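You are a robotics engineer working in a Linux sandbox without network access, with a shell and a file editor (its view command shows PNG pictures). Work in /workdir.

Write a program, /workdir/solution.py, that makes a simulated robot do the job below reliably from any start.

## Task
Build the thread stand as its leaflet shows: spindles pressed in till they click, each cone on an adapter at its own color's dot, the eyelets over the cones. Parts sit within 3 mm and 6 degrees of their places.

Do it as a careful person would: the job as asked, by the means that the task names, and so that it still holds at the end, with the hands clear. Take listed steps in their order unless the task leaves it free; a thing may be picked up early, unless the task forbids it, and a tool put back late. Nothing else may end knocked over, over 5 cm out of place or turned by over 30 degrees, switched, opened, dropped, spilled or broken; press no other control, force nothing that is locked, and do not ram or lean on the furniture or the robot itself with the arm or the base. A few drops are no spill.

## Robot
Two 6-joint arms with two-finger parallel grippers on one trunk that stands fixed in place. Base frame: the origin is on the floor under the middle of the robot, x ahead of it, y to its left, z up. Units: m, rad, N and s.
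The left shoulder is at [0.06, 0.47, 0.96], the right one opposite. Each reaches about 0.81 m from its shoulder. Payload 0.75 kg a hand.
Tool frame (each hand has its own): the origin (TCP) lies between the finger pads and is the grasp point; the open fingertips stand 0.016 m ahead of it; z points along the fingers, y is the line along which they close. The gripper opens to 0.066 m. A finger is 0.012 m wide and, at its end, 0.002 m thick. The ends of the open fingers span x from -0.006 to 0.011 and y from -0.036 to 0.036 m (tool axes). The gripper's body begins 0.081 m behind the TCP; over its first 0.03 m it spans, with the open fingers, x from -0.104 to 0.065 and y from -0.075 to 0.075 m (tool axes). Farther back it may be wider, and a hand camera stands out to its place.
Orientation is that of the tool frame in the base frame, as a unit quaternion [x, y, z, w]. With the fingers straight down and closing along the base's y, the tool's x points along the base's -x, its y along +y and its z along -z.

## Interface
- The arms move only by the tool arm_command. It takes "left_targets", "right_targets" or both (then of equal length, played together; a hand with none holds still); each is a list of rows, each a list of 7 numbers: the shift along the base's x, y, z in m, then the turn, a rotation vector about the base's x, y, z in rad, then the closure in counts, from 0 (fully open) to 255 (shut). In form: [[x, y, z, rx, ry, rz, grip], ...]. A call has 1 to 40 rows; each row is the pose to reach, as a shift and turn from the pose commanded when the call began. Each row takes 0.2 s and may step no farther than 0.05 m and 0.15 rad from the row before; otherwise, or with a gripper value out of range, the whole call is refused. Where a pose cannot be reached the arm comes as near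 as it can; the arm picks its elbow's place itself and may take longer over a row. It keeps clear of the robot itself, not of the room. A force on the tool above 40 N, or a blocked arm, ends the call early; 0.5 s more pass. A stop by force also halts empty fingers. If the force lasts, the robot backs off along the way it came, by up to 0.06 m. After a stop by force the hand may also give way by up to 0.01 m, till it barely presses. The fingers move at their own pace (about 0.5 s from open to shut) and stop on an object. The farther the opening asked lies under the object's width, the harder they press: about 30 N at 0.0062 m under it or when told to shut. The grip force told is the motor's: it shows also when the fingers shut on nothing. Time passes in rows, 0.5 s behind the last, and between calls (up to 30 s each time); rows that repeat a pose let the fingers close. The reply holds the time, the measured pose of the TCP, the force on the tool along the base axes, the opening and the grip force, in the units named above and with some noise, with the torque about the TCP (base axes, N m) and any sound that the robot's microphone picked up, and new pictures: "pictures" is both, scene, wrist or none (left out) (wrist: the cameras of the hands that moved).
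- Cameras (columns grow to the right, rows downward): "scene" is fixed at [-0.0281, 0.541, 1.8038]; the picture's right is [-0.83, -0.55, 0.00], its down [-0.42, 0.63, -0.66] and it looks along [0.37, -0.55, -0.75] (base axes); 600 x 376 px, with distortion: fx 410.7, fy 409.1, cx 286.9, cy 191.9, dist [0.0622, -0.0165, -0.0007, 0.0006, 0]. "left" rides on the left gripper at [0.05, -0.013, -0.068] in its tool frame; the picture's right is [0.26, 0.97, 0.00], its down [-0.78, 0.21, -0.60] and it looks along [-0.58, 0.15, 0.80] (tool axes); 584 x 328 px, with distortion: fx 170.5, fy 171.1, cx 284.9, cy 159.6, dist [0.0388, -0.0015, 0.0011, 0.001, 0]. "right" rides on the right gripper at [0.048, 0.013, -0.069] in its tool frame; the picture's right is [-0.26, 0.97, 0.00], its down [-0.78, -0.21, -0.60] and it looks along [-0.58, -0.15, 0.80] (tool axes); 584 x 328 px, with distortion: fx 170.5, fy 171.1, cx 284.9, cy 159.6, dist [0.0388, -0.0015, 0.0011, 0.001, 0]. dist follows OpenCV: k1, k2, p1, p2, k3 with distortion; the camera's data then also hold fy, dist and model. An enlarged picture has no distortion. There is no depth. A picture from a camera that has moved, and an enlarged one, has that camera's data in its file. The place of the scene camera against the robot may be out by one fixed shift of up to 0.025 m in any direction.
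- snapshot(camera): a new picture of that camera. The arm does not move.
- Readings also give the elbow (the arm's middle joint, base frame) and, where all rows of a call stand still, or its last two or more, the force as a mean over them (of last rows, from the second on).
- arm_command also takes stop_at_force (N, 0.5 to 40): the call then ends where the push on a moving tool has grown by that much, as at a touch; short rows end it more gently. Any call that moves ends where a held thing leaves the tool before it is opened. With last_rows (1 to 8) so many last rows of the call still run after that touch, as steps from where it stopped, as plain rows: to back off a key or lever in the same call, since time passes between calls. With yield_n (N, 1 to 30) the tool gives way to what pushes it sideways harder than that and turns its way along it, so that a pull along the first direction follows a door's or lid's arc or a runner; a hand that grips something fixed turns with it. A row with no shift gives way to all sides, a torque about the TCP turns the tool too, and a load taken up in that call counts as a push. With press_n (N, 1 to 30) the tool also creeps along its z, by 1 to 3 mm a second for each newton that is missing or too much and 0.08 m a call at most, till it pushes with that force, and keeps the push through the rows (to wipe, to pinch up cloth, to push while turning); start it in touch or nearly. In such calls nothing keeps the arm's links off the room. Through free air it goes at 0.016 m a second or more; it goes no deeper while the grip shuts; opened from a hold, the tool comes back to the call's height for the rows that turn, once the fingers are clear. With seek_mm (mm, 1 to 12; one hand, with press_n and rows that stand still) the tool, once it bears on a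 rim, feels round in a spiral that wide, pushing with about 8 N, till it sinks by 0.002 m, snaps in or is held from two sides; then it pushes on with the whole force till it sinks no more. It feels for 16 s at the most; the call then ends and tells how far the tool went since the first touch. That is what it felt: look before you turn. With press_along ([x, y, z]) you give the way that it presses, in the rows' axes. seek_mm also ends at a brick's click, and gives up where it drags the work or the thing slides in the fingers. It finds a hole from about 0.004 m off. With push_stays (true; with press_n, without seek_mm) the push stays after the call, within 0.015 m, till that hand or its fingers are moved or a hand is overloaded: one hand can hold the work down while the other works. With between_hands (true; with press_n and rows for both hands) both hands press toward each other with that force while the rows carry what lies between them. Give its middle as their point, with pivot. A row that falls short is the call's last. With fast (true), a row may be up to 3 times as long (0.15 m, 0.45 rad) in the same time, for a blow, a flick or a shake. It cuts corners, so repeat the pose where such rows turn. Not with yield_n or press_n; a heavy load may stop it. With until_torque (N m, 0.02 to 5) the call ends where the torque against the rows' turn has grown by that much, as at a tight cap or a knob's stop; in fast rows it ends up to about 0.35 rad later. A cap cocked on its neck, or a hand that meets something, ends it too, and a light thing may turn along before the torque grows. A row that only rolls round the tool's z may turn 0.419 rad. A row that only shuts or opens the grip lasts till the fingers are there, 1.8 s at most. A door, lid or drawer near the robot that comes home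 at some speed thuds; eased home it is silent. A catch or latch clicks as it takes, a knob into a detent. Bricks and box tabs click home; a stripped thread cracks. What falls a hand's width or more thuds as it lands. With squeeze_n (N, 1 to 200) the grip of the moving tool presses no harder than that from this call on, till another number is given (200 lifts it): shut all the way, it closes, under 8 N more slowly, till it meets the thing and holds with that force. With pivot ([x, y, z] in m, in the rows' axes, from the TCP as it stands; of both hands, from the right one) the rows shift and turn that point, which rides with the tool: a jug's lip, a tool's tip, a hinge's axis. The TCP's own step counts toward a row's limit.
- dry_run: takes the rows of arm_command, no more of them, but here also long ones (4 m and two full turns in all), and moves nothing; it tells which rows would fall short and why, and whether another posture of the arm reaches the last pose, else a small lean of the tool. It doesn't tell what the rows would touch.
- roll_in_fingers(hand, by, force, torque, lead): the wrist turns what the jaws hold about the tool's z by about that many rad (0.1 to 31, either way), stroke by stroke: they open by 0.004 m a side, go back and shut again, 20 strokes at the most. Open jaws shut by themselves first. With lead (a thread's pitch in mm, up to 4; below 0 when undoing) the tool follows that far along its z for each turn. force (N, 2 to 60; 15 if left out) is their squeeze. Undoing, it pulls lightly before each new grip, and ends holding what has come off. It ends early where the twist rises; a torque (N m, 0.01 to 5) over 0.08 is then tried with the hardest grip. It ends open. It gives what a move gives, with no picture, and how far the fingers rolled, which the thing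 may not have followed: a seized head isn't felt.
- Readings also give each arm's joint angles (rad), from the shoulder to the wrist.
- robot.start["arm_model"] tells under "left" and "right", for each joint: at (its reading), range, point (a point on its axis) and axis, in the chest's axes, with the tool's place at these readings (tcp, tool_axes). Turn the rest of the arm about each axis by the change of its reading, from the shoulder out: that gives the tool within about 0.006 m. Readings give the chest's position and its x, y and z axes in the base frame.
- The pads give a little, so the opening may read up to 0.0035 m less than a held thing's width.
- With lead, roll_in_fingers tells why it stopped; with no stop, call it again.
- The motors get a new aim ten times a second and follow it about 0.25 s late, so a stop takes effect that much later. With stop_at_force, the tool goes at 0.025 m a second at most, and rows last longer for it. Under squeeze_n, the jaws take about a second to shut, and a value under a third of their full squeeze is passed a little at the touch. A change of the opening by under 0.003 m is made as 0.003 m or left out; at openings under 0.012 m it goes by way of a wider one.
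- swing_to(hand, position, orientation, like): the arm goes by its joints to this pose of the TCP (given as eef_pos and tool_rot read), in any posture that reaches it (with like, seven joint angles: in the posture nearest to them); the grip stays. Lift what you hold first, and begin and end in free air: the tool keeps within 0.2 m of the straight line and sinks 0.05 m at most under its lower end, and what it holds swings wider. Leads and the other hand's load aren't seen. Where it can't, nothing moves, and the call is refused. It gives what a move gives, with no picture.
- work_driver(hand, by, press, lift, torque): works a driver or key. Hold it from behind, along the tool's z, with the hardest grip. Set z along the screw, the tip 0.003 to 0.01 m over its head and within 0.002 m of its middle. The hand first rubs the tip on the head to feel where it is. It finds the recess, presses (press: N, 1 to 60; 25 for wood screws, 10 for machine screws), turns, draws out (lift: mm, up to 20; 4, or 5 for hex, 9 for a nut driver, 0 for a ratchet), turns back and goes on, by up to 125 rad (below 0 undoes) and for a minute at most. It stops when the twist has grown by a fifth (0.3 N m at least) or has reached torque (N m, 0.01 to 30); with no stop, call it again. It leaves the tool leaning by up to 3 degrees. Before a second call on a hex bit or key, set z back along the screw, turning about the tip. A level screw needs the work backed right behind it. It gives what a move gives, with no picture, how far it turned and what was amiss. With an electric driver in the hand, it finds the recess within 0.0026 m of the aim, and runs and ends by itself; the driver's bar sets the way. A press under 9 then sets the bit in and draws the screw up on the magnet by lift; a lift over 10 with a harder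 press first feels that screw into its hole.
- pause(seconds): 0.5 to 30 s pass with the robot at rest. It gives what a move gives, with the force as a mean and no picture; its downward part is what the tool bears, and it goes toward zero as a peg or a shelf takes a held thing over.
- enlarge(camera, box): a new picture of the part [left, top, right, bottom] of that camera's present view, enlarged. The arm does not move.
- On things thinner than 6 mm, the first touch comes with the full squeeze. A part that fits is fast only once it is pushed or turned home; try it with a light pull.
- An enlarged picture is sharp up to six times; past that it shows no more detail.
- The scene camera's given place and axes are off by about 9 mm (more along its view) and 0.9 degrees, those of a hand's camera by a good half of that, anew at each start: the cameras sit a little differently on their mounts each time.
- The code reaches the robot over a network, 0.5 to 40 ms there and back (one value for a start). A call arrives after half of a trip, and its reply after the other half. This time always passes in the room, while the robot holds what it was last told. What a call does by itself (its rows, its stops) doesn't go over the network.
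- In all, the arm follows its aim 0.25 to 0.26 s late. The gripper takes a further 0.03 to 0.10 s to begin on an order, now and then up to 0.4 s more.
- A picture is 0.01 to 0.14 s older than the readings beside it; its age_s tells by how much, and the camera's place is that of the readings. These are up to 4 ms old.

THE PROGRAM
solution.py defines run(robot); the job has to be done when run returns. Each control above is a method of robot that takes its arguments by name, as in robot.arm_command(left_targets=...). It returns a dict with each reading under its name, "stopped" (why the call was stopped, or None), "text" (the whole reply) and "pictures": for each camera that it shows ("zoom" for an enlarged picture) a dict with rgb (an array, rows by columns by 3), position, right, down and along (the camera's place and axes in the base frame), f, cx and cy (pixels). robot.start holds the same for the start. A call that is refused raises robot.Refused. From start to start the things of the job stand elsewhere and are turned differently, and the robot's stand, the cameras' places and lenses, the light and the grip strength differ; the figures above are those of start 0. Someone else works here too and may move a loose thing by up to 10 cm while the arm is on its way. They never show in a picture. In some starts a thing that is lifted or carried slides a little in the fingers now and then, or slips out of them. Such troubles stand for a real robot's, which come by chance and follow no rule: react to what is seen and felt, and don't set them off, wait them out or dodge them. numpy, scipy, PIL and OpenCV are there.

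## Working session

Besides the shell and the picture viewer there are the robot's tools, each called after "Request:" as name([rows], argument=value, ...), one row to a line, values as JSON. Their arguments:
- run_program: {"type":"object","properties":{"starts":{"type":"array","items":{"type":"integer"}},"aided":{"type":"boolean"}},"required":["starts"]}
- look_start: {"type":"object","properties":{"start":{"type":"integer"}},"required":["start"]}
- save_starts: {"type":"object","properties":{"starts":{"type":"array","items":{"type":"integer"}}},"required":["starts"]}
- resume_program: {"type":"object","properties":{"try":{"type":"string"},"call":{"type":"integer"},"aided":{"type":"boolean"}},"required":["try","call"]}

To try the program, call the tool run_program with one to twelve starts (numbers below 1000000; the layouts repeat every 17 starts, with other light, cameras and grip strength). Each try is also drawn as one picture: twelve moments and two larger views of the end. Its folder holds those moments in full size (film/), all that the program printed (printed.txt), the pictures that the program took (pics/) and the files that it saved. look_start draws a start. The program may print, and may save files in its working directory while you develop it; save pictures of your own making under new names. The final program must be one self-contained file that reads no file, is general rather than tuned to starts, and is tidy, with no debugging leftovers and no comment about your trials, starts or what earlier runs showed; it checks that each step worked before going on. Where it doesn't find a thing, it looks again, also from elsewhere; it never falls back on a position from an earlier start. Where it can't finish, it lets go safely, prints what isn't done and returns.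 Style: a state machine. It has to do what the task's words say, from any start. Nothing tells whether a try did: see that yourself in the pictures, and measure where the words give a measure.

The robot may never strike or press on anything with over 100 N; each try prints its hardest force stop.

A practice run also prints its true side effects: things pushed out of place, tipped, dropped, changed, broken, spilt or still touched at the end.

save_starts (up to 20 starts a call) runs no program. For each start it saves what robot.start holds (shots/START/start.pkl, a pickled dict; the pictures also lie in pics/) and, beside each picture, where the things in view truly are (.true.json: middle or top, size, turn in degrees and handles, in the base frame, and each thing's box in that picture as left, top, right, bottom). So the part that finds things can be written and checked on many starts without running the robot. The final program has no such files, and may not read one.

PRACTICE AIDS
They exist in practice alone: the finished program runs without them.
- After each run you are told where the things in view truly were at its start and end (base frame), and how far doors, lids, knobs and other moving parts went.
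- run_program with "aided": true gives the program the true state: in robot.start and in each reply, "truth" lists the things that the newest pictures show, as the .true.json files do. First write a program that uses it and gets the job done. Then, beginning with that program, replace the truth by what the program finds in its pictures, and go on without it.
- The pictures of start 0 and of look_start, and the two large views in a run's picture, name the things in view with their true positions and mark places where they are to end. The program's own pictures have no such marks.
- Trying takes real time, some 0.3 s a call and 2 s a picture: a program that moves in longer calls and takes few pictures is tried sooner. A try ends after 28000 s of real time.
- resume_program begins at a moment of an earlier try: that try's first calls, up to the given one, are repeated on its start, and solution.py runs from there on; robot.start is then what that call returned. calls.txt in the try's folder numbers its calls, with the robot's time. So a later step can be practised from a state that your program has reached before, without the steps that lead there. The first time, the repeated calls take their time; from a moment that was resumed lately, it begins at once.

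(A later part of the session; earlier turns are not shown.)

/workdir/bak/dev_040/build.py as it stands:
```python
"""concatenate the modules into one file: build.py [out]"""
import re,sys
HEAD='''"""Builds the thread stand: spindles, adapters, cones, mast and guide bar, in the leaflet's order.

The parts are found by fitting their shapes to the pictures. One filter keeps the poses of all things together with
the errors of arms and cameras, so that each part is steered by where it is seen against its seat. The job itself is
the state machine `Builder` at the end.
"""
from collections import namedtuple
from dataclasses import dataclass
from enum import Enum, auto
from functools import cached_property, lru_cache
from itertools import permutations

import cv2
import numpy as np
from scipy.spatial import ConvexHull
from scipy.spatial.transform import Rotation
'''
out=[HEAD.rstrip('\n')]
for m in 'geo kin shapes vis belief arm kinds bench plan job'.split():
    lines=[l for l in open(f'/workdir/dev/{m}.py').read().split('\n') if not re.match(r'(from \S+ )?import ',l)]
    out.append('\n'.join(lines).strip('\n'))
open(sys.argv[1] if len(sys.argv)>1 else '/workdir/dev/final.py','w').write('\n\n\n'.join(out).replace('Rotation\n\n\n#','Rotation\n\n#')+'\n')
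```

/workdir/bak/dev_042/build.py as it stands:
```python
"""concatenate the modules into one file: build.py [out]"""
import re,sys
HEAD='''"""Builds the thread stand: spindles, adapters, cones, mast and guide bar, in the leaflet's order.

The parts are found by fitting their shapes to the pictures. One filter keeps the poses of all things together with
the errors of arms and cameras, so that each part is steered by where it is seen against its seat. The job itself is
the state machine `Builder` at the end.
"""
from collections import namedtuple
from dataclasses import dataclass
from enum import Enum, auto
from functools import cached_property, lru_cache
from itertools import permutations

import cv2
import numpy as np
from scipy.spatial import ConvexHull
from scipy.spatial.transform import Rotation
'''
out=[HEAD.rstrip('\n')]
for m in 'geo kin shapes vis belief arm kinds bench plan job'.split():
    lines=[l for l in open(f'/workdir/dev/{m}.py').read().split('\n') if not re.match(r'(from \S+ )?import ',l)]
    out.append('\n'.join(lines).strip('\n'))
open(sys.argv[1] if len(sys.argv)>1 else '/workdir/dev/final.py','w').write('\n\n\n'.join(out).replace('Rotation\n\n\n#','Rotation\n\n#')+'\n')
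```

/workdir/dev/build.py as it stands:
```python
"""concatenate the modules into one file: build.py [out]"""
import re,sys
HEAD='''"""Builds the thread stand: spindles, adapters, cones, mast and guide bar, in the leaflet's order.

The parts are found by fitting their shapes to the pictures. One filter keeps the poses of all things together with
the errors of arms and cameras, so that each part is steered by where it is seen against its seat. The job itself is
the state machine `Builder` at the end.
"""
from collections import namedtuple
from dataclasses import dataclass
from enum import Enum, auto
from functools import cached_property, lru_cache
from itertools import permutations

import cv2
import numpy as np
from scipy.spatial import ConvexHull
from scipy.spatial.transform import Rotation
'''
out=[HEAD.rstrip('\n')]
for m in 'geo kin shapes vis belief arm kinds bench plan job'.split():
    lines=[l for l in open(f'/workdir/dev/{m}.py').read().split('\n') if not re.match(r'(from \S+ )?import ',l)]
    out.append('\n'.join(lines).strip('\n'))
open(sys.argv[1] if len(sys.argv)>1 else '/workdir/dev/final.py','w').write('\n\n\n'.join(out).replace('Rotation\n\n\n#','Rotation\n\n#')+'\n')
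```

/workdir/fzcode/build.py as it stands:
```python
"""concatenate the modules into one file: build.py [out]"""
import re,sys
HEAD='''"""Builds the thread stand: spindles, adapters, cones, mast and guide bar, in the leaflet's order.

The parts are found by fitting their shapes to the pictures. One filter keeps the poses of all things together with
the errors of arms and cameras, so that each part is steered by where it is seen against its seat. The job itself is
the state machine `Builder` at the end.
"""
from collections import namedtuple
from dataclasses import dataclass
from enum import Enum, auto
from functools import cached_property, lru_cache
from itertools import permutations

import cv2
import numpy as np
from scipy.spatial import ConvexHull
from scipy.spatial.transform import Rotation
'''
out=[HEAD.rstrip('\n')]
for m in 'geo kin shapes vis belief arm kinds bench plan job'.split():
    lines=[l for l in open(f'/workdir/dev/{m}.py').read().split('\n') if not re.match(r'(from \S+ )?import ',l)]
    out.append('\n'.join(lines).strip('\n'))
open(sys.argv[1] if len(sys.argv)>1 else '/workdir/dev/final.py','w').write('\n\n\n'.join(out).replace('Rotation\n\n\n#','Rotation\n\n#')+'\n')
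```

Request:
run_program(starts=[409,410,411,412,413,414,415,416,426,443], aided=true)

```text
start 409: the program ran to its end; ended at 1122 s after 618 calls; force stops 0; side effects: none; picture: runs/042_start409/film.png
truly, at the start (base frame, m): thread stand base middle [0.542, -0.17, 0.928], turned -102.0 degrees; cone adapter middle [0.523, 0.014, 0.922], turned 115.0 degrees; red thread cone middle [0.398, -0.437, 0.95], turned 126.0 degrees; cone adapter middle [0.434, -0.079, 0.922], turned -108.0 degrees; yellow thread cone middle [0.503, -0.355, 0.95], turned -90.0 degrees; cone adapter middle [0.394, -0.191, 0.922], turned -69.0 degrees; green thread cone middle [0.475, -0.418, 0.95], turned 5.0 degrees; cone adapter middle [0.39, -0.305, 0.922], turned -101.0 degrees; blue thread cone middle [0.468, -0.546, 0.95], turned 144.0 degrees; flat mast middle [0.426, 0.025, 0.994], turned -91.0 degrees; thread guide bar middle [0.581, -0.486, 0.917], turned -86.0 degrees; cone spindle middle [0.431, 0.317, 0.941], turned 69.0 degrees; cone spindle middle [0.483, 0.232, 0.922], turned 126.0 degrees; cone spindle middle [0.39, 0.107, 0.922], turned -33.0 degrees; cone spindle middle [0.372, 0.088, 0.922], turned 56.0 degrees; spindle rack middle [0.428, 0.143, 0.923], turned -91.0 degrees
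truly, at the end (base frame, m): thread stand base middle [0.542, -0.17, 0.928], turned -102.0 degrees; cone adapter middle [0.507, -0.264, 0.944], turned 164.0 degrees; red thread cone middle [0.549, -0.068, 0.972], turned -159.0 degrees; cone adapter middle [0.548, -0.07, 0.944], turned -129.0 degrees; yellow thread cone middle [0.536, -0.134, 0.972], turned -88.0 degrees; green thread cone middle [0.52, -0.2, 0.972], turned 39.0 degrees; blue thread cone middle [0.508, -0.263, 0.972], turned -169.0 degrees; flat mast middle [0.575, -0.177, 0.994], turned -102.0 degrees; thread guide bar middle [0.554, -0.173, 1.063], turned -102.0 degrees; cone spindle middle [0.548, -0.07, 0.954], turned 40.0 degrees; cone spindle middle [0.507, -0.264, 0.954], turned -54.0 degrees
truly, parts that move: glue drawer slides from 0 (shut) to 320 (open) mm: 0 at the start, 0 to 0 on the way, 0 at the end; spares drawer slides from 0 (shut) to 320 (open) mm: 0 at the start, 0 to 0 on the way, 0 at the end
#327 pick: the adapter is not where it was
done 14 calls 618 wall 1958 cpu 310 rss 305

start 410: the program ran to its end; ended at 912 s after 545 calls; force stops 0; side effects: none; picture: runs/042_start410/film.png
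truly, at the start (base frame, m): thread stand base middle [0.54, -0.176, 0.928], turned -99.0 degrees; cone adapter middle [0.402, -0.078, 0.922], turned 47.0 degrees; red thread cone middle [0.412, -0.542, 0.95], turned -87.0 degrees; cone adapter middle [0.415, -0.136, 0.922], turned -108.0 degrees; yellow thread cone middle [0.505, -0.363, 0.95], turned -65.0 degrees; cone adapter middle [0.431, -0.212, 0.922], turned 117.0 degrees; green thread cone middle [0.428, -0.418, 0.95], turned 83.0 degrees; cone adapter middle [0.42, -0.282, 0.922], turned -129.0 degrees; blue thread cone middle [0.503, -0.485, 0.95], turned 153.0 degrees; flat mast middle [0.425, 0.019, 0.994], turned -92.0 degrees; thread guide bar middle [0.596, -0.438, 0.917], turned -91.0 degrees; cone spindle middle [0.493, 0.186, 0.922], turned -44.0 degrees; cone spindle middle [0.43, 0.189, 0.963], turned -92.0 degrees; cone spindle middle [0.477, 0.142, 0.934], turned -27.0 degrees; cone spindle middle [0.508, 0.096, 0.922], turned -18.0 degrees; spindle rack middle [0.428, 0.137, 0.923], turned -92.0 degrees
truly, at the end (base frame, m): thread stand base middle [0.54, -0.176, 0.928], turned -99.0 degrees; red thread cone middle [0.541, -0.075, 0.972], turned -37.0 degrees; yellow thread cone middle [0.531, -0.14, 0.972], turned -43.0 degrees; green thread cone middle [0.522, -0.205, 0.972], turned 106.0 degrees; blue thread cone middle [0.513, -0.271, 0.972], turned 175.0 degrees; flat mast middle [0.574, -0.181, 0.994], turned -98.0 degrees; thread guide bar middle [0.553, -0.178, 1.063], turned -99.0 degrees; cone spindle middle [0.542, -0.076, 0.954], turned 85.0 degrees; cone spindle middle [0.511, -0.272, 0.954], turned 160.0 degrees
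truly, parts that move: glue drawer slides from 0 (shut) to 320 (open) mm: 0 at the start, 0 to 0 on the way, 0 at the end; spares drawer slides from 0 (shut) to 320 (open) mm: 0 at the start, 0 to 0 on the way, 0 at the end
done 14 calls 545 wall 1678 cpu 276 rss 298

start 411: the program ran to its end; ended at 879 s after 538 calls; force stops 0; side effects: none; picture: runs/042_start411/film.png
truly, at the start (base frame, m): thread stand base middle [0.477, -0.184, 0.928], turned -91.0 degrees; cone adapter middle [0.34, -0.17, 0.922], turned 45.0 degrees; red thread cone middle [0.383, -0.574, 0.95], turned 101.0 degrees; cone adapter middle [0.353, -0.032, 0.922], turned -10.0 degrees; yellow thread cone middle [0.436, -0.39, 0.95], turned -93.0 degrees; cone adapter middle [0.377, -0.327, 0.922], turned -7.0 degrees; green thread cone middle [0.333, -0.468, 0.95], turned -147.0 degrees; cone adapter middle [0.328, -0.337, 0.922], turned -67.0 degrees; blue thread cone middle [0.455, -0.5, 0.95], turned -174.0 degrees; flat mast middle [0.387, 0.03, 0.994], turned -91.0 degrees; thread guide bar middle [0.536, -0.445, 0.917], turned -90.0 degrees; cone spindle middle [0.428, 0.29, 0.922], turned 37.0 degrees; cone spindle middle [0.39, 0.199, 0.963], turned -91.0 degrees; cone spindle middle [0.435, 0.154, 0.935], turned 4.0 degrees; cone spindle middle [0.43, 0.013, 0.922], turned 71.0 degrees; pin dish middle [0.61, 0.28, 0.93], turned 90.0 degrees
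truly, at the end (base frame, m): thread stand base middle [0.477, -0.184, 0.928], turned -91.0 degrees; red thread cone middle [0.466, -0.085, 0.972], turned -140.0 degrees; cone adapter middle [0.461, -0.283, 0.944], turned 3.0 degrees; yellow thread cone middle [0.464, -0.15, 0.972], turned -63.0 degrees; green thread cone middle [0.461, -0.217, 0.972], turned -118.0 degrees; blue thread cone middle [0.461, -0.282, 0.972], turned -145.0 degrees; flat mast middle [0.51, -0.185, 0.994], turned -91.0 degrees; thread guide bar middle [0.488, -0.184, 1.063], turned -91.0 degrees; cone spindle middle [0.463, -0.217, 0.954], turned 175.0 degrees; cone spindle middle [0.465, -0.085, 0.954], turned -135.0 degrees; cone spindle middle [0.464, -0.151, 0.954], turned 52.0 degrees; cone spindle middle [0.461, -0.283, 0.954], turned -79.0 degrees
truly, parts that move: red thread drawer slides from 0 (shut) to 135 (open) mm: 0 at the start, 0 to 0 on the way, 0 at the end; glue drawer slides from 0 (shut) to 320 (open) mm: 0 at the start, 0 to 0 on the way, 0 at the end; spares drawer slides from 0 (shut) to 320 (open) mm: 0 at the start, 0 to 0 on the way, 0 at the end
done 14 calls 538 wall 1528 cpu 206 rss 298

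start 412: the program ran to its end; ended at 980 s after 596 calls; force stops 0; side effects: none; picture: runs/042_start412/film.png
truly, at the start (base frame, m): thread stand base middle [0.528, -0.176, 0.928], turned -95.0 degrees; cone adapter middle [0.42, -0.046, 0.922], turned 164.0 degrees; red thread cone middle [0.399, -0.44, 0.95], turned 140.0 degrees; cone adapter middle [0.423, -0.124, 0.922], turned 42.0 degrees; yellow thread cone middle [0.489, -0.404, 0.95], turned -149.0 degrees; cone adapter middle [0.41, -0.177, 0.922], turned -119.0 degrees; green thread cone middle [0.408, -0.351, 0.95], turned 59.0 degrees; cone adapter middle [0.416, -0.244, 0.922], turned -5.0 degrees; blue thread cone middle [0.482, -0.563, 0.95], turned 98.0 degrees; flat mast middle [0.506, 0.063, 0.994], turned -83.0 degrees; thread guide bar middle [0.586, -0.445, 0.917], turned -90.0 degrees; cone spindle middle [0.477, 0.289, 0.963], turned -83.0 degrees; cone spindle middle [0.45, 0.139, 0.922], turned -124.0 degrees; cone spindle middle [0.573, 0.151, 0.922], turned -20.0 degrees; cone spindle middle [0.433, 0.018, 0.922], turned -170.0 degrees; spindle rack middle [0.491, 0.18, 0.923], turned -83.0 degrees
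truly, at the end (base frame, m): thread stand base middle [0.528, -0.176, 0.928], turned -95.0 degrees; cone adapter middle [0.511, -0.208, 0.944], turned 130.0 degrees; red thread cone middle [0.521, -0.076, 0.972], turned 178.0 degrees; yellow thread cone middle [0.517, -0.141, 0.972], turned -124.0 degrees; green thread cone middle [0.511, -0.207, 0.972], turned 70.0 degrees; blue thread cone middle [0.506, -0.273, 0.972], turned 168.0 degrees; flat mast middle [0.563, -0.179, 0.994], turned -95.0 degrees; thread guide bar middle [0.541, -0.177, 1.063], turned -94.0 degrees; cone spindle middle [0.512, -0.208, 0.954], turned -125.0 degrees; cone spindle middle [0.517, -0.142, 0.954], turned 82.0 degrees; cone spindle middle [0.506, -0.274, 0.954], turned -94.0 degrees; cone spindle middle [0.523, -0.076, 0.954], turned 0.0 degrees
truly, parts that move: glue drawer slides from 0 (shut) to 320 (open) mm: 0 at the start, 0 to 0 on the way, 0 at the end; spares drawer slides from 0 (shut) to 320 (open) mm: 0 at the start, 0 to 0 on the way, 0 at the end; bulb drawer slides from 0 (shut) to 320 (open) mm: 0 at the start, 0 to 0 on the way, 0 at the end
#547 press_home: the bar does not go on
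done 14 calls 596 wall 1719 cpu 240 rss 266

start 413: the program ran to its end; ended at 902 s after 547 calls; force stops 0; side effects: none; picture: runs/042_start413/film.png
truly, at the start (base frame, m): thread stand base middle [0.57, -0.19, 0.928], turned -90.0 degrees; cone adapter middle [0.484, -0.054, 0.922], turned 112.0 degrees; red thread cone middle [0.479, -0.47, 0.95], turned -81.0 degrees; cone adapter middle [0.47, -0.152, 0.922], turned -99.0 degrees; yellow thread cone middle [0.531, -0.395, 0.95], turned -63.0 degrees; cone adapter middle [0.462, -0.2, 0.922], turned -3.0 degrees; green thread cone middle [0.436, -0.32, 0.95], turned 142.0 degrees; cone adapter middle [0.48, -0.251, 0.922], turned -98.0 degrees; blue thread cone middle [0.56, -0.508, 0.95], turned -68.0 degrees; flat mast middle [0.51, 0.057, 0.994], turned -79.0 degrees; thread guide bar middle [0.636, -0.445, 0.917], turned -90.0 degrees; cone spindle middle [0.517, 0.26, 0.935], turned -24.0 degrees; cone spindle middle [0.478, 0.224, 0.963], turned -79.0 degrees; cone spindle middle [0.456, 0.118, 0.934], turned -158.0 degrees; cone spindle middle [0.548, 0.02, 0.922], turned 163.0 degrees; spindle rack middle [0.488, 0.173, 0.923], turned -79.0 degrees
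truly, at the end (base frame, m): thread stand base middle [0.57, -0.19, 0.928], turned -90.0 degrees; red thread cone middle [0.555, -0.091, 0.972], turned -36.0 degrees; yellow thread cone middle [0.557, -0.156, 0.972], turned -48.0 degrees; green thread cone middle [0.556, -0.223, 0.972], turned 157.0 degrees; blue thread cone middle [0.556, -0.288, 0.972], turned -53.0 degrees; flat mast middle [0.604, -0.19, 0.994], turned -90.0 degrees; thread guide bar middle [0.582, -0.19, 1.063], turned -90.0 degrees; cone spindle middle [0.556, -0.223, 0.954], turned 104.0 degrees
truly, parts that move: spares drawer slides from 0 (shut) to 320 (open) mm: 0 at the start, 0 to 0 on the way, 0 at the end; glue drawer slides from 0 (shut) to 320 (open) mm: 0 at the start, 0 to 0 on the way, 0 at the end
done 14 calls 547 wall 1587 cpu 210 rss 295

start 414: the program ran to its end; ended at 1012 s after 643 calls; force stops 0; side effects: none; picture: runs/042_start414/film.png
truly, at the start (base frame, m): thread stand base middle [0.509, -0.286, 0.928], turned -99.0 degrees; cone adapter middle [0.373, -0.211, 0.922], turned -44.0 degrees; red thread cone middle [0.379, -0.547, 0.95], turned -4.0 degrees; cone adapter middle [0.381, -0.155, 0.922], turned 173.0 degrees; yellow thread cone middle [0.45, -0.513, 0.95], turned -89.0 degrees; cone adapter middle [0.4, -0.3, 0.922], turned -83.0 degrees; green thread cone middle [0.369, -0.432, 0.95], turned 17.0 degrees; cone adapter middle [0.354, -0.286, 0.922], turned -113.0 degrees; blue thread cone middle [0.378, -0.644, 0.95], turned -169.0 degrees; flat mast middle [0.375, -0.078, 0.994], turned -90.0 degrees; thread guide bar middle [0.535, -0.569, 0.917], turned -93.0 degrees; cone spindle middle [0.421,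 0.19, 0.922], turned -161.0 degrees; cone spindle middle [0.416, 0.047, 0.935], turned -10.0 degrees; cone spindle middle [0.336, 0.017, 0.922], turned -120.0 degrees; cone spindle middle [0.328, -0.033, 0.922], turned 170.0 degrees; red thread drawer middle [0.717, 0.493, 1.086], slid to 0.0 (shut 0.0, open 0.135)
truly, at the end (base frame, m): thread stand base middle [0.509, -0.286, 0.928], turned -99.0 degrees; cone adapter middle [0.49, -0.316, 0.944], turned -82.0 degrees; red thread cone middle [0.511, -0.185, 0.972], turned 48.0 degrees; cone adapter middle [0.48, -0.382, 0.944], turned 149.0 degrees; yellow thread cone middle [0.5, -0.25, 0.972], turned -68.0 degrees; green thread cone middle [0.49, -0.317, 0.972], turned 38.0 degrees; blue thread cone middle [0.481, -0.383, 0.972], turned -132.0 degrees; flat mast middle [0.543, -0.291, 0.994], turned -98.0 degrees; thread guide bar middle [0.521, -0.288, 1.063], turned -98.0 degrees; cone spindle middle [0.5, -0.251, 0.954], turned -99.0 degrees; cone spindle middle [0.51, -0.186, 0.954], turned -112.0 degrees; cone spindle middle [0.49, -0.316, 0.954], turned 168.0 degrees; cone spindle middle [0.48, -0.382, 0.954], turned 2.0 degrees
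truly, parts that move: red thread drawer slides from 0 (shut) to 135 (open) mm: 0 at the start, 0 to 0 on the way, 0 at the end; glue drawer slides from 0 (shut) to 320 (open) mm: 0 at the start, 0 to 0 on the way, 0 at the end; spares drawer slides from 0 (shut) to 320 (open) mm: 0 at the start, 0 to 0 on the way, 0 at the end
#574 line_up: the mast does not go on
done 14 calls 643 wall 1904 cpu 269 rss 270

start 415: the program ran to its end; ended at 1198 s after 678 calls; force stops 0; side effects: none; picture: runs/042_start415/film.png
truly, at the start (base frame, m): thread stand base middle [0.534, -0.19, 0.928], turned -93.0 degrees; red thread cone middle [0.426, -0.5, 0.95], turned -23.0 degrees; cone adapter middle [0.438, -0.142, 0.922], turned 59.0 degrees; yellow thread cone middle [0.487, -0.384, 0.95], turned -16.0 degrees; cone adapter middle [0.432, -0.213, 0.922], turned 114.0 degrees; green thread cone middle [0.402, -0.413, 0.95], turned 25.0 degrees; cone adapter middle [0.437, -0.293, 0.922], turned 73.0 degrees; blue thread cone middle [0.509, -0.528, 0.95], turned -156.0 degrees; flat mast middle [0.412, 0.06, 0.994], turned -96.0 degrees; thread guide bar middle [0.586, -0.445, 0.917], turned -90.0 degrees; cone spindle middle [0.482, 0.316, 0.922], turned 12.0 degrees; cone spindle middle [0.43, 0.229, 0.963], turned -96.0 degrees; cone spindle middle [0.459, 0.1, 0.922], turned -46.0 degrees; cone spindle middle [0.458, 0.032, 0.922], turned 146.0 degrees; spindle rack middle [0.424, 0.177, 0.923], turned -96.0 degrees; spool of red thread middle [0.53, 0.11, 0.93], turned 90.0 degrees
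truly, at the end (base frame, m): thread stand base middle [0.534, -0.19, 0.928], turned -93.0 degrees; red thread cone middle [0.524, -0.09, 0.972], turned 19.0 degrees; yellow thread cone middle [0.522, -0.156, 0.972], turned 26.0 degrees; green thread cone middle [0.52, -0.222, 0.972], turned 42.0 degrees; blue thread cone middle [0.516, -0.289, 0.972], turned -113.0 degrees; flat mast middle [0.568, -0.192, 0.994], turned -93.0 degrees; thread guide bar middle [0.546, -0.191, 1.063], turned -93.0 degrees; cone spindle middle [0.525, -0.091, 0.954], turned 139.0 degrees; cone spindle middle [0.516, -0.288, 0.954], turned -18.0 degrees
truly, parts that move: glue drawer slides from 0 (shut) to 320 (open) mm: 0 at the start, 0 to 0 on the way, 0 at the end; spares drawer slides from 0 (shut) to 320 (open) mm: 0 at the start, 0 to 0 on the way, 0 at the end; bulb drawer slides from 0 (shut) to 320 (open) mm: 0 at the start, 0 to 0 on the way, 0 at the end
#38 pick: the spindle is not where it was
#626 line_up: the bar cannot be brought over its seat
done 14 calls 678 wall 2098 cpu 329 rss 262

start 416: the program ran to its end; ended at 971 s after 598 calls; force stops 0; side effects: none; picture: runs/042_start416/film.png
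truly, at the start (base frame, m): thread stand base middle [0.5, -0.253, 0.928], turned -83.0 degrees; cone adapter middle [0.4, -0.233, 0.922], turned 83.0 degrees; red thread cone middle [0.346, -0.526, 0.95], turned -100.0 degrees; cone adapter middle [0.334, -0.141, 0.922], turned -86.0 degrees; yellow thread cone middle [0.442, -0.456, 0.95], turned -84.0 degrees; cone adapter middle [0.349, -0.304, 0.922], turned 19.0 degrees; green thread cone middle [0.368, -0.428, 0.95], turned -71.0 degrees; cone adapter middle [0.337, -0.351, 0.922], turned 18.0 degrees; flat mast middle [0.375, -0.028, 0.994], turned -90.0 degrees; thread guide bar middle [0.541, -0.578, 0.917], turned 90.0 degrees; cone spindle middle [0.47, 0.198, 0.922], turned -63.0 degrees; cone spindle middle [0.33, 0.115, 0.935], turned 168.0 degrees; cone spindle middle [0.409, 0.095, 0.937], turned 8.0 degrees; cone spindle middle [0.432, -0.078, 0.922], turned -131.0 degrees; red thread drawer middle [0.717, 0.543, 1.086], slid to 0.0 (shut 0.0, open 0.135); yellow thread drawer middle [0.717, 0.543, 1.013], slid to 0.0 (shut 0.0, open 0.135)
truly, at the end (base frame, m): thread stand base middle [0.5, -0.253, 0.928], turned -83.0 degrees; red thread cone middle [0.474, -0.157, 0.972], turned -48.0 degrees; yellow thread cone middle [0.483, -0.221, 0.972], turned -47.0 degrees; green thread cone middle [0.489, -0.287, 0.972], turned -64.0 degrees; blue thread cone middle [0.498, -0.353, 0.972], turned 38.0 degrees; flat mast middle [0.534, -0.249, 0.994], turned -83.0 degrees; thread guide bar middle [0.512, -0.252, 1.063], turned -84.0 degrees; cone spindle middle [0.498, -0.353, 0.954], turned 27.0 degrees; cone spindle middle [0.49, -0.287, 0.954], turned -115.0 degrees
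truly, parts that move: red thread drawer slides from 0 (shut) to 135 (open) mm: 0 at the start, 0 to 0 on the way, 0 at the end; yellow thread drawer slides from 0 (shut) to 135 (open) mm: 0 at the start, 0 to 0 on the way, 0 at the end; spares drawer slides from 0 (shut) to 320 (open) mm: 0 at the start, 0 to 0 on the way, 0 at the end; glue drawer slides from 0 (shut) to 320 (open) mm: 0 at the start, 0 to 0 on the way, 0 at the end
#142 pick: the spindle is not where it was
done 14 calls 598 wall 1595 cpu 213 rss 316

start 426: the program ran to its end; ended at 877 s after 446 calls; force stops 0; side effects: none; picture: runs/042_start426/film.png
truly, at the start (base frame, m): thread stand base middle [0.542, -0.17, 0.928], turned -102.0 degrees; cone adapter middle [0.523, 0.014, 0.922], turned 115.0 degrees; red thread cone middle [0.398, -0.437, 0.95], turned 126.0 degrees; cone adapter middle [0.434, -0.079, 0.922], turned -108.0 degrees; yellow thread cone middle [0.503, -0.355, 0.95], turned -90.0 degrees; cone adapter middle [0.394, -0.191, 0.922], turned -69.0 degrees; green thread cone middle [0.475, -0.418, 0.95], turned 5.0 degrees; cone adapter middle [0.39, -0.305, 0.922], turned -101.0 degrees; blue thread cone middle [0.468, -0.546, 0.95], turned 144.0 degrees; flat mast middle [0.426, 0.025, 0.994], turned -91.0 degrees; thread guide bar middle [0.581, -0.486, 0.917], turned -86.0 degrees; cone spindle middle [0.431, 0.317, 0.941], turned 69.0 degrees; cone spindle middle [0.483, 0.232, 0.922], turned 126.0 degrees; cone spindle middle [0.39, 0.107, 0.922], turned -33.0 degrees; cone spindle middle [0.372, 0.088, 0.922], turned 56.0 degrees; pin dish middle [0.66, 0.28, 0.93], turned 90.0 degrees
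truly, at the end (base frame, m): thread stand base middle [0.542, -0.17, 0.928], turned -102.0 degrees; cone adapter middle [0.523, 0.014, 0.922], turned 115.0 degrees; red thread cone middle [0.398, -0.437, 0.95], turned 126.0 degrees; cone adapter middle [0.434, -0.079, 0.922], turned -108.0 degrees; yellow thread cone middle [0.503, -0.355, 0.95], turned -90.0 degrees; cone adapter middle [0.394, -0.191, 0.922], turned -69.0 degrees; green thread cone middle [0.475, -0.418, 0.95], turned 5.0 degrees; cone adapter middle [0.39, -0.305, 0.922], turned -101.0 degrees; blue thread cone middle [0.468, -0.546, 0.95], turned 144.0 degrees; flat mast middle [0.426, 0.025, 0.994], turned -91.0 degrees; thread guide bar middle [0.581, -0.486, 0.917], turned -86.0 degrees; cone spindle middle [0.548, -0.07, 0.954], turned 21.0 degrees; cone spindle middle [0.621, -0.136, 0.922], turned 91.0 degrees; cone spindle middle [0.521, -0.199, 0.954], turned -53.0 degrees; cone spindle middle [0.535, -0.135, 0.954], turned -165.0 degrees
truly, parts that move: spares drawer slides from 0 (shut) to 320 (open) mm: 0 at the start, 0 to 0 on the way, 0 at the end
#100 line_up: the right hand was stopped on its way
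#108 check_seat: the spindle is not to be seen on its seat
#238 make_room: no spindle is within sight and reach
#265 make_room: no spindle is within sight and reach
#291 make_room: no spindle is within sight and reach
#317 make_room: no spindle is within sight and reach
#343 make_room: no spindle is within sight and reach
#367 pick: the spindle is not where it was
#394 make_room: no spindle is within sight and reach
#420 make_room: no spindle is within sight and reach
#446 make_room: no spindle is within sight and reach
done 3 calls 446 wall 1497 cpu 289 rss 291

start 443: the program ran to its end; ended at 1041 s after 582 calls; force stops 0; side effects: none; picture: runs/042_start443/film.png
truly, at the start (base frame, m): thread stand base middle [0.542, -0.17, 0.928], turned -102.0 degrees; cone adapter middle [0.523, 0.014, 0.922], turned 115.0 degrees; red thread cone middle [0.398, -0.437, 0.95], turned 126.0 degrees; cone adapter middle [0.434, -0.079, 0.922], turned -108.0 degrees; yellow thread cone middle [0.503, -0.355, 0.95], turned -90.0 degrees; cone adapter middle [0.394, -0.191, 0.922], turned -69.0 degrees; green thread cone middle [0.475, -0.418, 0.95], turned 5.0 degrees; cone adapter middle [0.39, -0.305, 0.922], turned -101.0 degrees; blue thread cone middle [0.468, -0.546, 0.95], turned 144.0 degrees; flat mast middle [0.426, 0.025, 0.994], turned -91.0 degrees; thread guide bar middle [0.581, -0.486, 0.917], turned -86.0 degrees; cone spindle middle [0.431, 0.317, 0.941], turned 69.0 degrees; cone spindle middle [0.483, 0.232, 0.922], turned 126.0 degrees; cone spindle middle [0.39, 0.107, 0.922], turned -33.0 degrees; cone spindle middle [0.372, 0.088, 0.922], turned 56.0 degrees; spindle rack middle [0.428, 0.143, 0.923], turned -91.0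 degrees
truly, at the end (base frame, m): thread stand base middle [0.542, -0.17, 0.928], turned -102.0 degrees; cone adapter middle [0.507, -0.263, 0.944], turned 148.0 degrees; red thread cone middle [0.549, -0.071, 0.972], turned -157.0 degrees; yellow thread cone middle [0.536, -0.134, 0.972], turned -87.0 degrees; green thread cone middle [0.52, -0.201, 0.972], turned 38.0 degrees; cone adapter middle [0.521, -0.2, 0.944], turned -114.0 degrees; blue thread cone middle [0.508, -0.263, 0.972], turned -169.0 degrees; flat mast middle [0.575, -0.177, 0.994], turned -102.0 degrees; thread guide bar middle [0.553, -0.172, 1.063], turned -102.0 degrees; cone spindle middle [0.535, -0.135, 0.954], turned 82.0 degrees; cone spindle middle [0.507, -0.264, 0.954], turned -37.0 degrees; cone spindle middle [0.521, -0.199, 0.954], turned -164.0 degrees
truly, parts that move: glue drawer slides from 0 (shut) to 320 (open) mm: 0 at the start, 0 to 0 on the way, 0 at the end; spares drawer slides from 0 (shut) to 320 (open) mm: 0 at the start, 0 to 0 on the way, 0 at the end
done 14 calls 582 wall 1766 cpu 273 rss 284
```

```bash
cd /workdir/dev; python build.py /workdir/solution.py; awk 'length>120' /workdir/solution.py; rm -rf ../bak/dev_042; mkdir ../bak/dev_042; cp *.py ../bak/dev_042/; cp ../solution.py ../bak/solution_v3.py; grep -n "==\|GRIP\|!!" ../runs/042_start426/log.txt | sed -n 1,70p | cut -c1-130
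```

```text
1:== call 0 CALIBRATE  done 0 wall 0 cpu 0
10:== call 6 SURVEY  done 0 wall 11 cpu 1
82:== call 27 NEXT_STEP  done 0 wall 164 cpu 30
83:== call 27 PICK spindle done 0 wall 164 cpu 30
84:      GRIP left h24 w11/25 l-75 c0.6 at [0.43 0.32 0.94] tilt 34
108:== call 36 HAND_OVER spindle done 0 wall 308 cpu 60
112:      GRIP right h55 w11/25 l30 c1.8 at [0.44 0.11 1.04] tilt 61
143:== call 51 LINE_UP spindle done 0 wall 359 cpu 65
171:== call 60 PRESS_HOME spindle done 0 wall 380 cpu 68
202:== call 74 CHECK_SEAT spindle done 0 wall 405 cpu 69
206:== call 75 NEXT_STEP spindle done 1 wall 407 cpu 69
207:== call 75 PICK spindle done 1 wall 407 cpu 69
210:      GRIP left h2 w4/18 l90 c2.3 at [0.49 0.23 0.92] tilt 102
226:== call 85 HAND_OVER spindle done 1 wall 455 cpu 78
237:      GRIP right h40 w11/25 l30 c1.0 at [0.42 0.14 1.05] tilt 59
263:== call 99 LINE_UP spindle done 1 wall 595 cpu 108
266:!! line_up: the right hand was stopped on its way
267:== call 100 RECOVER spindle done 1 wall 605 cpu 108
272:== call 102 CHECK_SEAT spindle done 1 wall 607 cpu 108
291:!! check_seat: the spindle is not to be seen on its seat
292:== call 108 RECOVER spindle done 1 wall 618 cpu 110
293:== call 108 SURVEY spindle done 1 wall 618 cpu 110
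404:== call 134 PICK spindle done 1 wall 694 cpu 126
405:      GRIP left h2 w4/18 l90 c2.6 at [0.38 0.09 0.92] tilt 102
426:== call 144 HAND_OVER spindle done 1 wall 724 cpu 132
430:      GRIP right h31 w11/25 l15 c0.6 at [ 0.41 -0.14  1.03] tilt 35
464:== call 160 LINE_UP spindle done 1 wall 813 cpu 152
502:== call 173 PRESS_HOME spindle done 1 wall 841 cpu 155
526:== call 184 CHECK_SEAT spindle done 1 wall 860 cpu 156
530:== call 185 NEXT_STEP spindle done 2 wall 861 cpu 156
531:== call 185 PICK spindle done 2 wall 861 cpu 156
534:      GRIP left h2 w4/18 l90 c2.6 at [0.4  0.11 0.92] tilt 102
554:== call 198 HAND_OVER spindle done 2 wall 896 cpu 161
566:      GRIP right h40 w11/25 l30 c1.0 at [0.4  0.11 1.04] tilt 63
591:== call 212 LINE_UP spindle done 2 wall 1011 cpu 187
639:== call 229 PRESS_HOME spindle done 2 wall 1048 cpu 191
655:== call 237 CHECK_SEAT spindle done 2 wall 1059 cpu 192
659:== call 238 NEXT_STEP spindle done 3 wall 1059 cpu 192
660:== call 238 PICK spindle done 3 wall 1059 cpu 192
661:== call 238 MAKE_ROOM spindle done 3 wall 1059 cpu 192
662:!! make_room: no spindle is within sight and reach
663:== call 238 RECOVER spindle done 3 wall 1059 cpu 192
664:== call 238 SURVEY spindle done 3 wall 1059 cpu 192
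793:== call 265 PICK spindle done 3 wall 1111 cpu 204
794:== call 265 MAKE_ROOM spindle done 3 wall 1111 cpu 204
795:!! make_room: no spindle is within sight and reach
796:== call 265 RECOVER spindle done 3 wall 1111 cpu 204
797:== call 265 SURVEY spindle done 3 wall 1111 cpu 204
905:== call 291 PICK spindle done 3 wall 1172 cpu 218
906:== call 291 MAKE_ROOM spindle done 3 wall 1172 cpu 218
907:!! make_room: no spindle is within sight and reach
908:== call 291 RECOVER spindle done 3 wall 1172 cpu 218
909:== call 291 SURVEY spindle done 3 wall 1172 cpu 218
1014:== call 317 PICK spindle done 3 wall 1226 cpu 230
1015:== call 317 MAKE_ROOM spindle done 3 wall 1226 cpu 230
1016:!! make_room: no spindle is within sight and reach
1017:== call 317 RECOVER spindle done 3 wall 1226 cpu 230
1018:== call 317 SURVEY spindle done 3 wall 1226 cpu 230
1129:== call 343 PICK spindle done 3 wall 1275 cpu 241
1130:== call 343 MAKE_ROOM spindle done 3 wall 1275 cpu 241
1131:!! make_room: no spindle is within sight and reach
1132:== call 343 RECOVER spindle done 3 wall 1275 cpu 241
1133:== call 343 SURVEY spindle done 3 wall 1275 cpu 241
1201:== call 364 PICK spindle done 3 wall 1318 cpu 250
1202:      GRIP right h27 w11/25 l60 c1.4 at [0.33 0.07 0.92] tilt 98
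1209:!! pick: the spindle is not where it was
1210:== call 367 RECOVER spindle done 3 wall 1328 cpu 252
1211:== call 367 SURVEY spindle done 3 wall 1328 cpu 252
1317:== call 394 PICK spindle done 3 wall 1388 cpu 265
1318:== call 394 MAKE_ROOM spindle done 3 wall 1388 cpu 265
```

View /workdir/runs/042_start426/film.png

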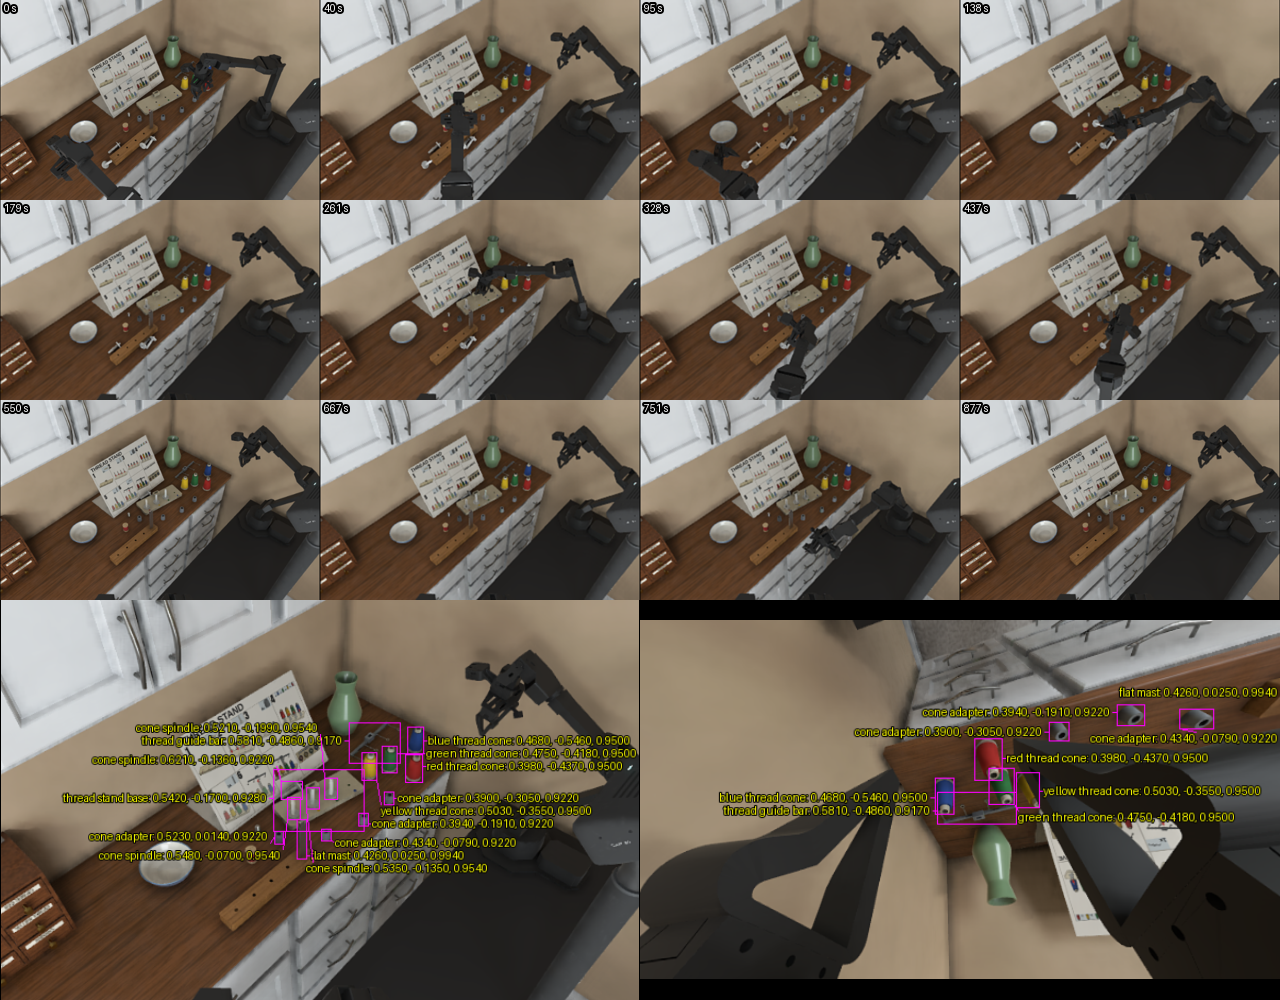

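```bash
cd /workdir; ls; ls bak; wc -l solution.py dev/*.py; cmp solution.py bak/solution_v3.py && echo same; ls runs | tail -12
```

```text
bak
data
dev
fzcode
lst.py
mont.py
pics
runs
shots
solution.py
start0
v
dev_026
dev_030
dev_033
dev_036
dev_040
dev_042
solution_v1.py
solution_v2.py
solution_v3.py
  2489 solution.py
    18 dev/a1.py
   188 dev/arm.py
    17 dev/b1.py
   138 dev/belief.py
   324 dev/bench.py
    24 dev/build.py
    55 dev/c1.py
    19 dev/c2.py
     9 dev/c3.py
    23 dev/c4.py
     8 dev/c5.py
    13 dev/c6.py
     9 dev/c7.py
     9 dev/c8.py
    18 dev/dbg.py
    23 dev/dg.py
    18 dev/dr.py
    24 dev/e1.py
    85 dev/e2.py
    18 dev/e3.py
    33 dev/e4.py
    78 dev/e5.py
     4 dev/ed.py
    12 dev/f1.py
    16 dev/f2.py
     4 dev/f3.py
    22 dev/f4.py
     8 dev/f5.py
   173 dev/f6.py
    68 dev/f7.py
  2405 dev/final.py
    59 dev/fuzz.py
    31 dev/g1.py
    25 dev/g2.py
    11 dev/g3.py
    30 dev/g4.py
    15 dev/g5.py
    24 dev/g6.py
    23 dev/g7.py
     4 dev/g8.py
    71 dev/geo.py
   109 dev/harness.py
   580 dev/job.py
    45 dev/k1.py
    22 dev/k2.py
    33 dev/k3.py
    64 dev/kin.py
    60 dev/kin_old.py
   116 dev/kinds.py
    23 dev/lg.py
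    32 dev/m1.py
    51 dev/m2.py
    61 dev/m3.py
    31 dev/m4.py
    51 dev/meas.py
     9 dev/ov.py
     7 dev/p1.py
    17 dev/pano.py
    49 dev/paper.py
   425 dev/plan.py
    17 dev/r1.py
    24 dev/r2.py
    23 dev/r3.py
     6 dev/r4.py
    12 dev/r5.py
    55 dev/rp.py
    59 dev/s1.py
    35 dev/s2.py
    44 dev/s3.py
   257 dev/shapes.py
     4 dev/sol_dev.py
     4 dev/sol_drop.py
    13 dev/t1.py
    11 dev/t2.py
     8 dev/t3.py
    11 dev/t4.py
    17 dev/t5.py
     8 dev/t6.py
     5 dev/t7.py
    12 dev/top.py
    13 dev/topv.py
    13 dev/tt.py
    17 dev/v1.py
    17 dev/v2.py
   321 dev/vis.py
   168 dev/vis_old.py
    10 dev/wl.py
    19 dev/x1.py
    38 dev/xl.py
  9671 total
same
041_start408
041_start409
042_start409
042_start410
042_start411
042_start412
042_start413
042_start414
042_start415
042_start416
042_start426
042_start443
```

```bash
cd /workdir; ls runs/042_start426 | head; ls runs/042_start426/st | tr '\n' ' '; cat runs/042_start426/printed.txt | head -80
```

```text
calls.txt
film
film.png
log.txt
moves.pkl
ov
pics
printed.txt
solution.py
st
0000_CALIBRATE.pkl 0006_SURVEY.pkl 0027_NEXT_STEP.pkl 0027_PICK.pkl 0036_HAND_OVER.pkl 0051_LINE_UP.pkl 0060_PRESS_HOME.pkl 0074_CHECK_SEAT.pkl 0075_NEXT_STEP.pkl 0075_PICK.pkl 0085_HAND_OVER.pkl 0099_LINE_UP.pkl 0100_RECOVER.pkl 0102_CHECK_SEAT.pkl 0108_RECOVER.pkl 0108_SURVEY.pkl 0134_PICK.pkl 0144_HAND_OVER.pkl 0160_LINE_UP.pkl 0173_PRESS_HOME.pkl 0184_CHECK_SEAT.pkl 0185_NEXT_STEP.pkl 0185_PICK.pkl 0198_HAND_OVER.pkl 0212_LINE_UP.pkl 0229_PRESS_HOME.pkl 0237_CHECK_SEAT.pkl 0238_MAKE_ROOM.pkl 0238_NEXT_STEP.pkl 0238_PICK.pkl 0238_RECOVER.pkl 0238_SURVEY.pkl 0265_MAKE_ROOM.pkl 0265_PICK.pkl 0265_RECOVER.pkl 0265_SURVEY.pkl 0291_MAKE_ROOM.pkl 0291_PICK.pkl 0291_RECOVER.pkl 0291_SURVEY.pkl 0317_MAKE_ROOM.pkl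 0317_PICK.pkl 0317_RECOVER.pkl 0317_SURVEY.pkl 0343_MAKE_ROOM.pkl 0343_PICK.pkl 0343_RECOVER.pkl 0343_SURVEY.pkl 0364_PICK.pkl 0367_RECOVER.pkl 0367_SURVEY.pkl 0394_MAKE_ROOM.pkl 0394_PICK.pkl 0394_RECOVER.pkl 0394_SURVEY.pkl 0420_MAKE_ROOM.pkl 0420_PICK.pkl 0420_RECOVER.pkl 0420_SURVEY.pkl 0446_FINISH.pkl 0446_MAKE_ROOM.pkl 0446_PICK.pkl 0446_RECOVER.pkl 0446_zend.pkl #100 line_up: the right hand was stopped on its way
#108 check_seat: the spindle is not to be seen on its seat
#238 make_room: no spindle is within sight and reach
#265 make_room: no spindle is within sight and reach
#291 make_room: no spindle is within sight and reach
#317 make_room: no spindle is within sight and reach
#343 make_room: no spindle is within sight and reach
#367 pick: the spindle is not where it was
#394 make_room: no spindle is within sight and reach
#420 make_room: no spindle is within sight and reach
#446 make_room: no spindle is within sight and reach
done 3 calls 446 wall 1497 cpu 289 rss 291
```

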